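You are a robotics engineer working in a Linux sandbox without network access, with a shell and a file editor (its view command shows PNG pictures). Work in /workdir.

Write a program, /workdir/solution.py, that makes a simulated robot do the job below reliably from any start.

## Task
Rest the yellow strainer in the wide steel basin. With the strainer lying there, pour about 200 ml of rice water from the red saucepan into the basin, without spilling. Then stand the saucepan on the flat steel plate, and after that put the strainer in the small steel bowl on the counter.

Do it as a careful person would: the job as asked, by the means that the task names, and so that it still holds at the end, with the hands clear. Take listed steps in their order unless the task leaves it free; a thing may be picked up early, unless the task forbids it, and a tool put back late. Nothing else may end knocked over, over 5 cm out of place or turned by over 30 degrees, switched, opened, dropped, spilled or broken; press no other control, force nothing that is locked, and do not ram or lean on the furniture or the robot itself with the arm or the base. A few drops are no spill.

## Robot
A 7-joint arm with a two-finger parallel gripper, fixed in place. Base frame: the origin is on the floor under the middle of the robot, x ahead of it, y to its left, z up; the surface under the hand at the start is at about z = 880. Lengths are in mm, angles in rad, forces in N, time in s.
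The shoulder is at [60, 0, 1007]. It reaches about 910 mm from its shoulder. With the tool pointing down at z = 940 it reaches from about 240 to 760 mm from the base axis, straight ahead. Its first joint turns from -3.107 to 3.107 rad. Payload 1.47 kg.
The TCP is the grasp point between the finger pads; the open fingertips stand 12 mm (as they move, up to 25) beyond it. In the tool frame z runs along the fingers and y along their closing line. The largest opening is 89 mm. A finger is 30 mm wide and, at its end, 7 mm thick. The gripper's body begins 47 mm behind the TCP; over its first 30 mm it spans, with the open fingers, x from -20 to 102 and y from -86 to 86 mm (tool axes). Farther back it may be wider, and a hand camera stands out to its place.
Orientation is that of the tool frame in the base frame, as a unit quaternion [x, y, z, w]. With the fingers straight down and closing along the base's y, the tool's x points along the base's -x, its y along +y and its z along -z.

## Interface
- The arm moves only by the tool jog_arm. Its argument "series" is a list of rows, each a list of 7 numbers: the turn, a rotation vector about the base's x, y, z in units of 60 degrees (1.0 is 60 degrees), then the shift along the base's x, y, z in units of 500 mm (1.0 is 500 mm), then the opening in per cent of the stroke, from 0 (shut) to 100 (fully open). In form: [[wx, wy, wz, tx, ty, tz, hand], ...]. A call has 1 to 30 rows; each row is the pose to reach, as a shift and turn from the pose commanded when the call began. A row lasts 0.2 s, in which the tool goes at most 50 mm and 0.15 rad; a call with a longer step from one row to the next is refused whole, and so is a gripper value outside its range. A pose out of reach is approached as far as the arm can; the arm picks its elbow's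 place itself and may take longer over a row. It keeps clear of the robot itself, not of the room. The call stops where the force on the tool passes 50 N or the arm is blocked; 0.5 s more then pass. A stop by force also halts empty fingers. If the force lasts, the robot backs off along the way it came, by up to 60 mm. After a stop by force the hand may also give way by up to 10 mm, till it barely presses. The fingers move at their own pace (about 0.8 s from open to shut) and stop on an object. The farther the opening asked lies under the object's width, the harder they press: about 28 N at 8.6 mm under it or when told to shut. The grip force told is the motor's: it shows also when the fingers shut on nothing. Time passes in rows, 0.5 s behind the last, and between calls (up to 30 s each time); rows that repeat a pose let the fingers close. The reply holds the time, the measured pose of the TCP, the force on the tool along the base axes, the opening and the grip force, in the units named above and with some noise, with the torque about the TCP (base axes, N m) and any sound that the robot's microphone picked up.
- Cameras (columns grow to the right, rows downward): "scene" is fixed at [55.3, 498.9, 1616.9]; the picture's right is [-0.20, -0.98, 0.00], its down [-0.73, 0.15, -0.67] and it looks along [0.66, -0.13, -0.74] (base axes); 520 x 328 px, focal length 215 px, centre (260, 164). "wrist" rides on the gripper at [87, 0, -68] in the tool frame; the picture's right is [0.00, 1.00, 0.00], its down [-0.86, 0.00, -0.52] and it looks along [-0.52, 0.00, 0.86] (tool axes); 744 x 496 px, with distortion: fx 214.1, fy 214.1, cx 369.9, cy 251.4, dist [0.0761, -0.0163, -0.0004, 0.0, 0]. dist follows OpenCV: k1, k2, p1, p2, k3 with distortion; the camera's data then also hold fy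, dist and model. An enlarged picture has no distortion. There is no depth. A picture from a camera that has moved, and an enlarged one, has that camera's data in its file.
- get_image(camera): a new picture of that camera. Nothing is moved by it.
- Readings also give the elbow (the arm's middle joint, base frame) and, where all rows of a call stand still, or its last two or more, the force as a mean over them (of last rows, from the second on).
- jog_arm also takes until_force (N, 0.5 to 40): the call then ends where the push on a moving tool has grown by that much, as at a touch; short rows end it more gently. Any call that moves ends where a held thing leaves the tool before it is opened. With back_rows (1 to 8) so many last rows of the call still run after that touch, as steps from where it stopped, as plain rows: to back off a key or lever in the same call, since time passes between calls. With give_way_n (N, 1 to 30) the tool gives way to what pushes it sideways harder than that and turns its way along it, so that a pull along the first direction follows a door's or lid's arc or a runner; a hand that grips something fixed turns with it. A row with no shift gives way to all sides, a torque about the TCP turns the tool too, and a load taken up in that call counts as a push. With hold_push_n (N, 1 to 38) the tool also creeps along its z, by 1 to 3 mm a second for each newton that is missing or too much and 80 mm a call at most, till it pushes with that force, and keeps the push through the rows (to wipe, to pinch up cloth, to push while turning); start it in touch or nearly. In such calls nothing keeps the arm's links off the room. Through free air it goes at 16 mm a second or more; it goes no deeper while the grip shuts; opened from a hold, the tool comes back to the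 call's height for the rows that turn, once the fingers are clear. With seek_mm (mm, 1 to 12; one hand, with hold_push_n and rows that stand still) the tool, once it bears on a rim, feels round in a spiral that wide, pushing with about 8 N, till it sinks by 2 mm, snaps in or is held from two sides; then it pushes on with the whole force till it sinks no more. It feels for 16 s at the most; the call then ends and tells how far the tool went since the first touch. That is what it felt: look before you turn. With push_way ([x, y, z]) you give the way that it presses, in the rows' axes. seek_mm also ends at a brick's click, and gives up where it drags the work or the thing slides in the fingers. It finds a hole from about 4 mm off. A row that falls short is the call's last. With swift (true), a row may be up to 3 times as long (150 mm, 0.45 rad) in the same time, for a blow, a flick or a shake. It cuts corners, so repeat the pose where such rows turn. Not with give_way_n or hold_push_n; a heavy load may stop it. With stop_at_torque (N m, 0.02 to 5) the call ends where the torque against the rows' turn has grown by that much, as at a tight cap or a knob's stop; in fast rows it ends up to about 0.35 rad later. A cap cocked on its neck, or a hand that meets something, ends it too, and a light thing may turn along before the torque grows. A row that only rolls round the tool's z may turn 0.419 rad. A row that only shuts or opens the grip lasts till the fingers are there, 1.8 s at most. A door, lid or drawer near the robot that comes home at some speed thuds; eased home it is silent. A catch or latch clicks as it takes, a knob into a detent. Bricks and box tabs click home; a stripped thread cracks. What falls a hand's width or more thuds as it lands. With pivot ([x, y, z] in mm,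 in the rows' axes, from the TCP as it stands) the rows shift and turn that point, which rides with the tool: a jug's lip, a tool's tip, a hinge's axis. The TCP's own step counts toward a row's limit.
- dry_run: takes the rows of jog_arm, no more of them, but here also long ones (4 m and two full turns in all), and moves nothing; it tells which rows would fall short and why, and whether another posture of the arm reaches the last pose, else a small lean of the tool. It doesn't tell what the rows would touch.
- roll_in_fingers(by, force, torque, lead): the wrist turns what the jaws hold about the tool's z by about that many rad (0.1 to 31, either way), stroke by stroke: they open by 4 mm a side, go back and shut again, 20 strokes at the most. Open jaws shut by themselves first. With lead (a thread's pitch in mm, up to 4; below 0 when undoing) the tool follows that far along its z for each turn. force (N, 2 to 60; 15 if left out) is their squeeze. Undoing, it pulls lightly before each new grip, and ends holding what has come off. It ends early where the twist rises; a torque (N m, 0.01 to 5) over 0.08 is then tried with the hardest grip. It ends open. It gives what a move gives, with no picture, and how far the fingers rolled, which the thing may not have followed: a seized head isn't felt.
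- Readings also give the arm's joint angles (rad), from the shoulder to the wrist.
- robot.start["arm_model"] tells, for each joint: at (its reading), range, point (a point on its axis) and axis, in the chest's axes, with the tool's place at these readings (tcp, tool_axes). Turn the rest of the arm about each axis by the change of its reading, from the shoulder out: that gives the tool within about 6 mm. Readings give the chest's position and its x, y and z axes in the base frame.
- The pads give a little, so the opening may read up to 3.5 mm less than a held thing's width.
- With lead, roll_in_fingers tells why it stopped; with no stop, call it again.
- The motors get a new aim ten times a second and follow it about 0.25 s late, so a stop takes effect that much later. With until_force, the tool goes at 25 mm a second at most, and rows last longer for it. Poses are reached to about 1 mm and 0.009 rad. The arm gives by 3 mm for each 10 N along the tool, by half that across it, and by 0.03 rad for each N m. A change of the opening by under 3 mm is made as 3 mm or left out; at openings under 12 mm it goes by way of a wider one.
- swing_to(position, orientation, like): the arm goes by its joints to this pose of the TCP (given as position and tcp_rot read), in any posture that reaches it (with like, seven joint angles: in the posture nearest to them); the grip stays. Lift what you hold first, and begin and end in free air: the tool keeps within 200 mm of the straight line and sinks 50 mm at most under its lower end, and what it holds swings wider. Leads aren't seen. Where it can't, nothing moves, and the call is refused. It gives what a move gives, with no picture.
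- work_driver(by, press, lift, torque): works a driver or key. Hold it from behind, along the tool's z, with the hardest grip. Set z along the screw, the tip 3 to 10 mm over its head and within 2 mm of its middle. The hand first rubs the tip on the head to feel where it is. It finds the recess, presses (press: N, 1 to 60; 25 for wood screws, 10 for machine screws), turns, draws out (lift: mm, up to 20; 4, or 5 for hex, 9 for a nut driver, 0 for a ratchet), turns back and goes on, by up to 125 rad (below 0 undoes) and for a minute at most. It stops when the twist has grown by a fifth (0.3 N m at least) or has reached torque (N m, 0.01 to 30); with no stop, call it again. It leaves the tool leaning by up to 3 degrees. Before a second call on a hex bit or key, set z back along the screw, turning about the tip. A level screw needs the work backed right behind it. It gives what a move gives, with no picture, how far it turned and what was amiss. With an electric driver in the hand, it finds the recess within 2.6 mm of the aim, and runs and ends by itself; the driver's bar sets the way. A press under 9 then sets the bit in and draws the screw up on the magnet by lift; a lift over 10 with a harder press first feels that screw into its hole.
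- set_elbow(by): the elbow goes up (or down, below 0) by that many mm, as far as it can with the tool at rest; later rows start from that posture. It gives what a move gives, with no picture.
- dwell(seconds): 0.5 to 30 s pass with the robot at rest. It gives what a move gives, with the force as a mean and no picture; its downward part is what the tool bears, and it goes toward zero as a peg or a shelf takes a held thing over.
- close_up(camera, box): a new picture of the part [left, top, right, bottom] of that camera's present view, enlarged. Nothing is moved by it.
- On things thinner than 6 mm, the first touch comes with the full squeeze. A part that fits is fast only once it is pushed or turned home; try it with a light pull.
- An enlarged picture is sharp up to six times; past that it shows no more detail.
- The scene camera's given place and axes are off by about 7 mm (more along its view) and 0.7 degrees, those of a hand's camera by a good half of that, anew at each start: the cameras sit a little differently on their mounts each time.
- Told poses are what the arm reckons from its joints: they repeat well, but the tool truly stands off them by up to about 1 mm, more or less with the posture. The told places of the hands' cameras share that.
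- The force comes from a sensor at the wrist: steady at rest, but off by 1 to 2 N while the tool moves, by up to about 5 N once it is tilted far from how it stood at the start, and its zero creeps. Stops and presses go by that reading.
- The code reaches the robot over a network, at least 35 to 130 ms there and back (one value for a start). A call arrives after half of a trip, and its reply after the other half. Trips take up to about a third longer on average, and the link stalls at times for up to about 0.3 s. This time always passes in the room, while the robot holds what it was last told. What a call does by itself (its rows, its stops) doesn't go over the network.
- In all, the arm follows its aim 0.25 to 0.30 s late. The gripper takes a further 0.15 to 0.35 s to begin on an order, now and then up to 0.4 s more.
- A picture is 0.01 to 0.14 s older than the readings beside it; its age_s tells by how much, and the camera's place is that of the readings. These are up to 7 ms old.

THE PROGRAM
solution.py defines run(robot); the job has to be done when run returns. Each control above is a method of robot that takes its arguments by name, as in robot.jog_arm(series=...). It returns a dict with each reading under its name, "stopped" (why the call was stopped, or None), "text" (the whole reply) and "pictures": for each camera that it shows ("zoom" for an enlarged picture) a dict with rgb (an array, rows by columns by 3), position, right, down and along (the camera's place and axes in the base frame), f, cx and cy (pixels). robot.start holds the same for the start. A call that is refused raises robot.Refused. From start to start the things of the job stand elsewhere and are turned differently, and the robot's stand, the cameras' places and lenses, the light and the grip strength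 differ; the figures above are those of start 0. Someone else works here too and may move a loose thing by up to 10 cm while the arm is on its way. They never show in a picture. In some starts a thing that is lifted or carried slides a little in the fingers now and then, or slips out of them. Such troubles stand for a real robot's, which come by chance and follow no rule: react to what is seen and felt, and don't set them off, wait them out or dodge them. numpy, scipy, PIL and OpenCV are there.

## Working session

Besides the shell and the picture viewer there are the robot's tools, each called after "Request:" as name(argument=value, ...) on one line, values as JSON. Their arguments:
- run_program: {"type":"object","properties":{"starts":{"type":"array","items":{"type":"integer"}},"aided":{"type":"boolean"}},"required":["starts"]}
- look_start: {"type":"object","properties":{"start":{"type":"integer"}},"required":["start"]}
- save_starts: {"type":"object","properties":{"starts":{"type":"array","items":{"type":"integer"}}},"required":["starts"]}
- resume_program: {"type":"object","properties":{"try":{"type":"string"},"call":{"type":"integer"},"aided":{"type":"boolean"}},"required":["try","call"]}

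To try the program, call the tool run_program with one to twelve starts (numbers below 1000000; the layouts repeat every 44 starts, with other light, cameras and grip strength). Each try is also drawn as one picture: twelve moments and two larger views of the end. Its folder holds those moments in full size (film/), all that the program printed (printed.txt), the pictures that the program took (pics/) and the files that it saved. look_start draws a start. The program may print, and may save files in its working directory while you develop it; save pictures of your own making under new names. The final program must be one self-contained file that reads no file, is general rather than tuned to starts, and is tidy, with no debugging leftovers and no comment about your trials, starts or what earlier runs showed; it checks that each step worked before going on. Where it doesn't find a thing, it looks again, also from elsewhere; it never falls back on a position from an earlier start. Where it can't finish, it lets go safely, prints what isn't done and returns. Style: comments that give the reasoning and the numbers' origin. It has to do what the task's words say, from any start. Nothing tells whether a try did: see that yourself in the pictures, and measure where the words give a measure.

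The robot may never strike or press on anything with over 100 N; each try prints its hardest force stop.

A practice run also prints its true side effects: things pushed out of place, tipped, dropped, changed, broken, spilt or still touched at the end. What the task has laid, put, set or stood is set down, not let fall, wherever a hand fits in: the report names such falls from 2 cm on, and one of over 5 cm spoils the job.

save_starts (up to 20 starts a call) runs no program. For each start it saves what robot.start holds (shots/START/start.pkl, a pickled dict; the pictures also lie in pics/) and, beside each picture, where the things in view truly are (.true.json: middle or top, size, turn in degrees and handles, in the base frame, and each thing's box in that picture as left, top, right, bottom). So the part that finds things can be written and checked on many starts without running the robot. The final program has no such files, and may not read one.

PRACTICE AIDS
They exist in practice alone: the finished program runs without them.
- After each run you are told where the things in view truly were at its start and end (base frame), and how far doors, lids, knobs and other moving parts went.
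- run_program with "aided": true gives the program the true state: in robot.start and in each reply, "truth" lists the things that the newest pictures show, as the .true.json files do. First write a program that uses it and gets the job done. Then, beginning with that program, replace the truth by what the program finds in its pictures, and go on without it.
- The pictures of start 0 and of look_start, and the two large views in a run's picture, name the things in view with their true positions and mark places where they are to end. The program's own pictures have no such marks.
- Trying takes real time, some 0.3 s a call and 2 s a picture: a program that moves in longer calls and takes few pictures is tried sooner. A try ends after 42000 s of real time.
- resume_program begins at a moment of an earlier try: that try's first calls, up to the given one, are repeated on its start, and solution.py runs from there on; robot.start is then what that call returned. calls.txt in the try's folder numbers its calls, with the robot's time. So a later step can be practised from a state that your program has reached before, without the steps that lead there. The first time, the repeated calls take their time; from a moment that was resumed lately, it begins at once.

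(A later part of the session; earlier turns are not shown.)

View /workdir/dev/s35_regrasp.png

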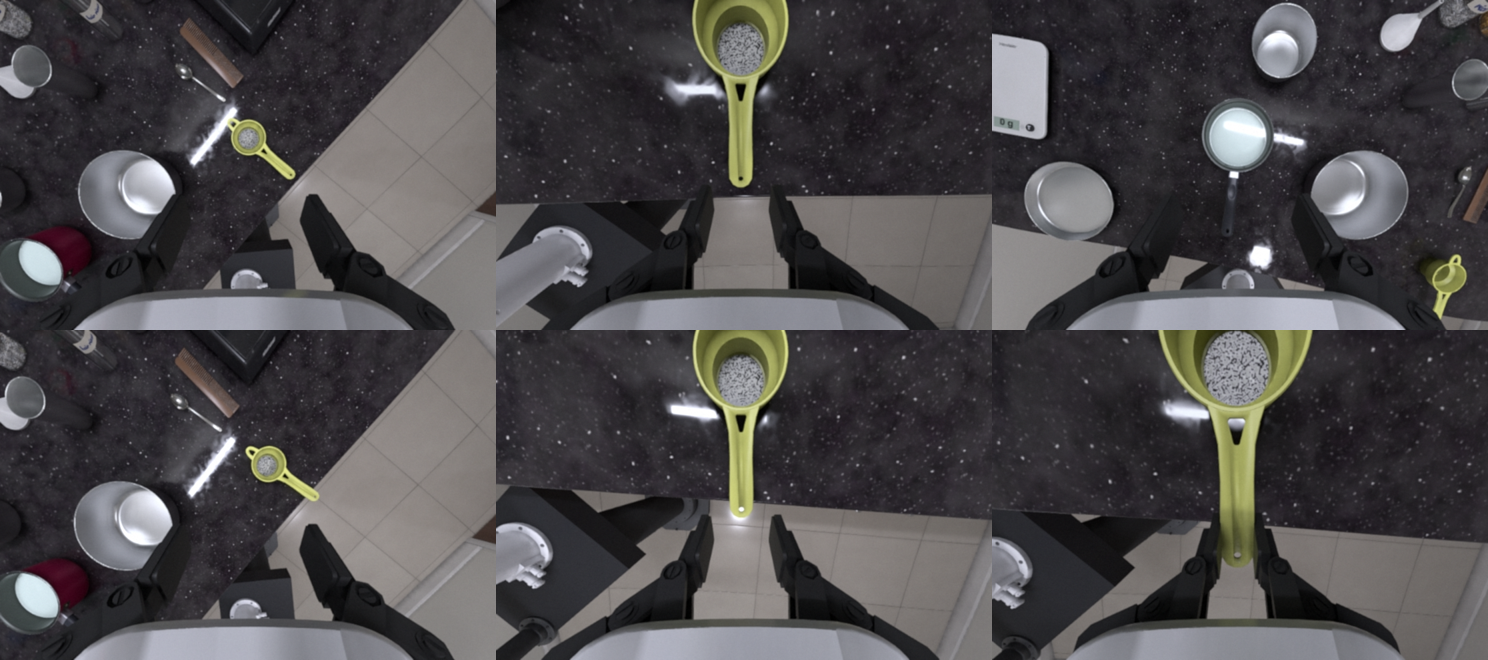

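```bash
cd /workdir && sed -n 1447,1512p solution.py; sed -n 1655,1699p solution.py; grep -n "class Lost\|class Slip\|raise " solution.py | head -40
```

```text
    def take(self, thing, grasps, stations):
        """Grasp a thing in a way that suits the later stations, and lift it."""
        if self.held is thing:
            return
        self.put_back()
        self.locate(thing)
        arm = self.arm
        hover, tool, lifted = self.approach(thing, lambda: self.rate_grasps(thing, grasps, stations))
        if not arm.feel(tool, 6, mm=5):
            arm.grip(0)
            arm.rest(0.5)
            if abs(arm.width - GRIPPED[thing]) < 3.5:    # the pads give by that much
                self.origin = self.frames.pop(thing)
                self.grasp = self.first_grasp = np.linalg.inv(self.origin) @ tool
                self.held = thing
                arm.move(lifted, CREEP)
                self.glance()
                return
            arm.grip(OPENING[thing])
        arm.move(hover, GENTLE)
        raise Trouble(f"the fingers missed the {thing.name}")

    def set_down(self, tool):
        """Lower what is held till it bears, and let go.

        The last stretch goes slowly; it is as long as the thing's height in the hand is uncertain.
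        """
        arm, (force, leeway) = self.arm, (4.0, 11) if self.held is PAN else (1.5, 22)
        if arm.feel(shift(leeway * Z) @ tool, force + 1.5, mm=5):
            if self.held is STRAINER:
                self.allow_for_droop()
            arm.move(shift(20 * Z) @ arm.pose, GENTLE)
            raise Trouble(f"the {self.held.name} met something on the way down")
        arm.feel(shift(-leeway * Z) @ tool, force, mm=1.5)
        self.release()

    def allow_for_droop(self):
        """The strainer met the floor early, so it has swung down that far, unseen behind the fingers."""
        frames = nudged(self.held_frame(), shift(self.grasp[0, 3] * X),
                        [(0, 0)] * 4 + [(0, -0.9), (0, 0)], [1, 1, 1, 1, 46, 1])
        lowest = apply(frames, BODIES[STRAINER])[..., 2].min(1)
        self.grasp = np.linalg.inv(frames[np.abs(lowest - COUNTER - FLOOR).argmin()]) @ self.arm.pose

    def held_frame(self):
        return self.arm.pose @ np.linalg.inv(self.grasp)

    def release(self):
        arm = self.arm
        self.frames[self.held] = self.held_frame()
        arm.grip(OPENING[self.held])
        arm.rest(0.5)
        self.released, self.held, self.grasp = self.held, None, None
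        # At the end of its reach the hand can only draw back if it leans as it goes.
        ways = [line(arm.pose, arm.pose @ shift(-60 * Z) @ turn(lean * Y)) for lean in (0, 0.3, -0.3)]
        arm.follow([max(ways, key=lambda way: min(arm.slack_along(sampled([way])), 2 * LEAST_SLACK))], GENTLE)

    def put_back(self):
        """Set what is held down where it was taken from."""
        if self.held:
            below = [thing for thing in self.frames if np.linalg.norm(self.place(thing) - self.origin[:2, 3]) < 60]
            self.go(set_down_station(self.origin[None], 90 if below else 40) @ self.grasp, 0.0, below)
            self.glance()
            self.set_down(self.origin @ self.grasp)

    # ---- the strainer

    def attempt(self, step):
        """Try a step again after trouble: with half the margins, and every second time from a new survey."""
        for failures in range(TRIES):
            self.margin = MARGIN / 2 if failures else MARGIN
            try:
                if failures:
                    self.recover()
                if failures and failures % 2 == 0 and self.frames:
                    self.put_back()
                    self.recover()
                    self.survey()
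                return step()
            except Trouble as trouble:
                last = trouble
        raise last

    def let_go(self):
        """Put the load back, or else lower it till it bears; then take the hand away."""
        def lower():
            if self.held:
                self.arm.feel(shift((COUNTER - self.arm.pose[2, 3]) * Z) @ self.arm.pose, 6, mm=4)
                self.release()

        for action in (self.recover, self.put_back, lower, self.recover):
            try:
                action()
            except Trouble as trouble:
                print(f"While letting go, {trouble}.")


def run(robot):
    job = Job(robot)
    steps = {"find the things": job.survey,
             "rest the strainer in the basin": job.rest_strainer_in_basin,
             "pour the rice water": job.pour,
             "stand the saucepan on the plate": job.stand_pan_on_plate,
             "put the strainer in the bowl": job.put_strainer_in_bowl}
    for i, step in enumerate(steps.values()):
        try:
            job.attempt(step)
        except Trouble as trouble:
            job.let_go()
            print(f"Stopped because {trouble}. Not done: {'; '.join(list(steps)[i:])}.")
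            return
    print(f"Done, with about {job.poured:.0f} ml poured.")
330:            raise Trouble(f"a move was refused ({refusal})")
344:                raise Trouble(f"a move ended early ({why})")
366:                raise Trouble("a place is out of reach")
1174:        raise Trouble("there is no clear way within reach")
1239:            raise Trouble(f"the {self.held.name} slipped out")
1276:        raise Trouble("the arm finds no way into its working posture")
1300:        raise Trouble("these are not to be seen: " + ", ".join(missing))
1374:        raise Trouble(f"the {thing.name} is not to be seen")
1416:        raise Trouble(f"things won't keep still by the {thing.name}")
1467:        raise Trouble(f"the fingers missed the {thing.name}")
1479:            raise Trouble(f"the {self.held.name} met something on the way down")
1533:            raise Trouble(f"the strainer does not lie in the {vessel.name}")
1570:            raise Trouble("the strainer no longer lies in the basin")
1574:            raise Trouble("the saucepan slid toward the fingertips")
1629:            raise Trouble(f"only {self.poured:.0f} ml are poured")
1638:            raise Trouble("the saucepan does not stand on the plate")
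1669:        raise last
```

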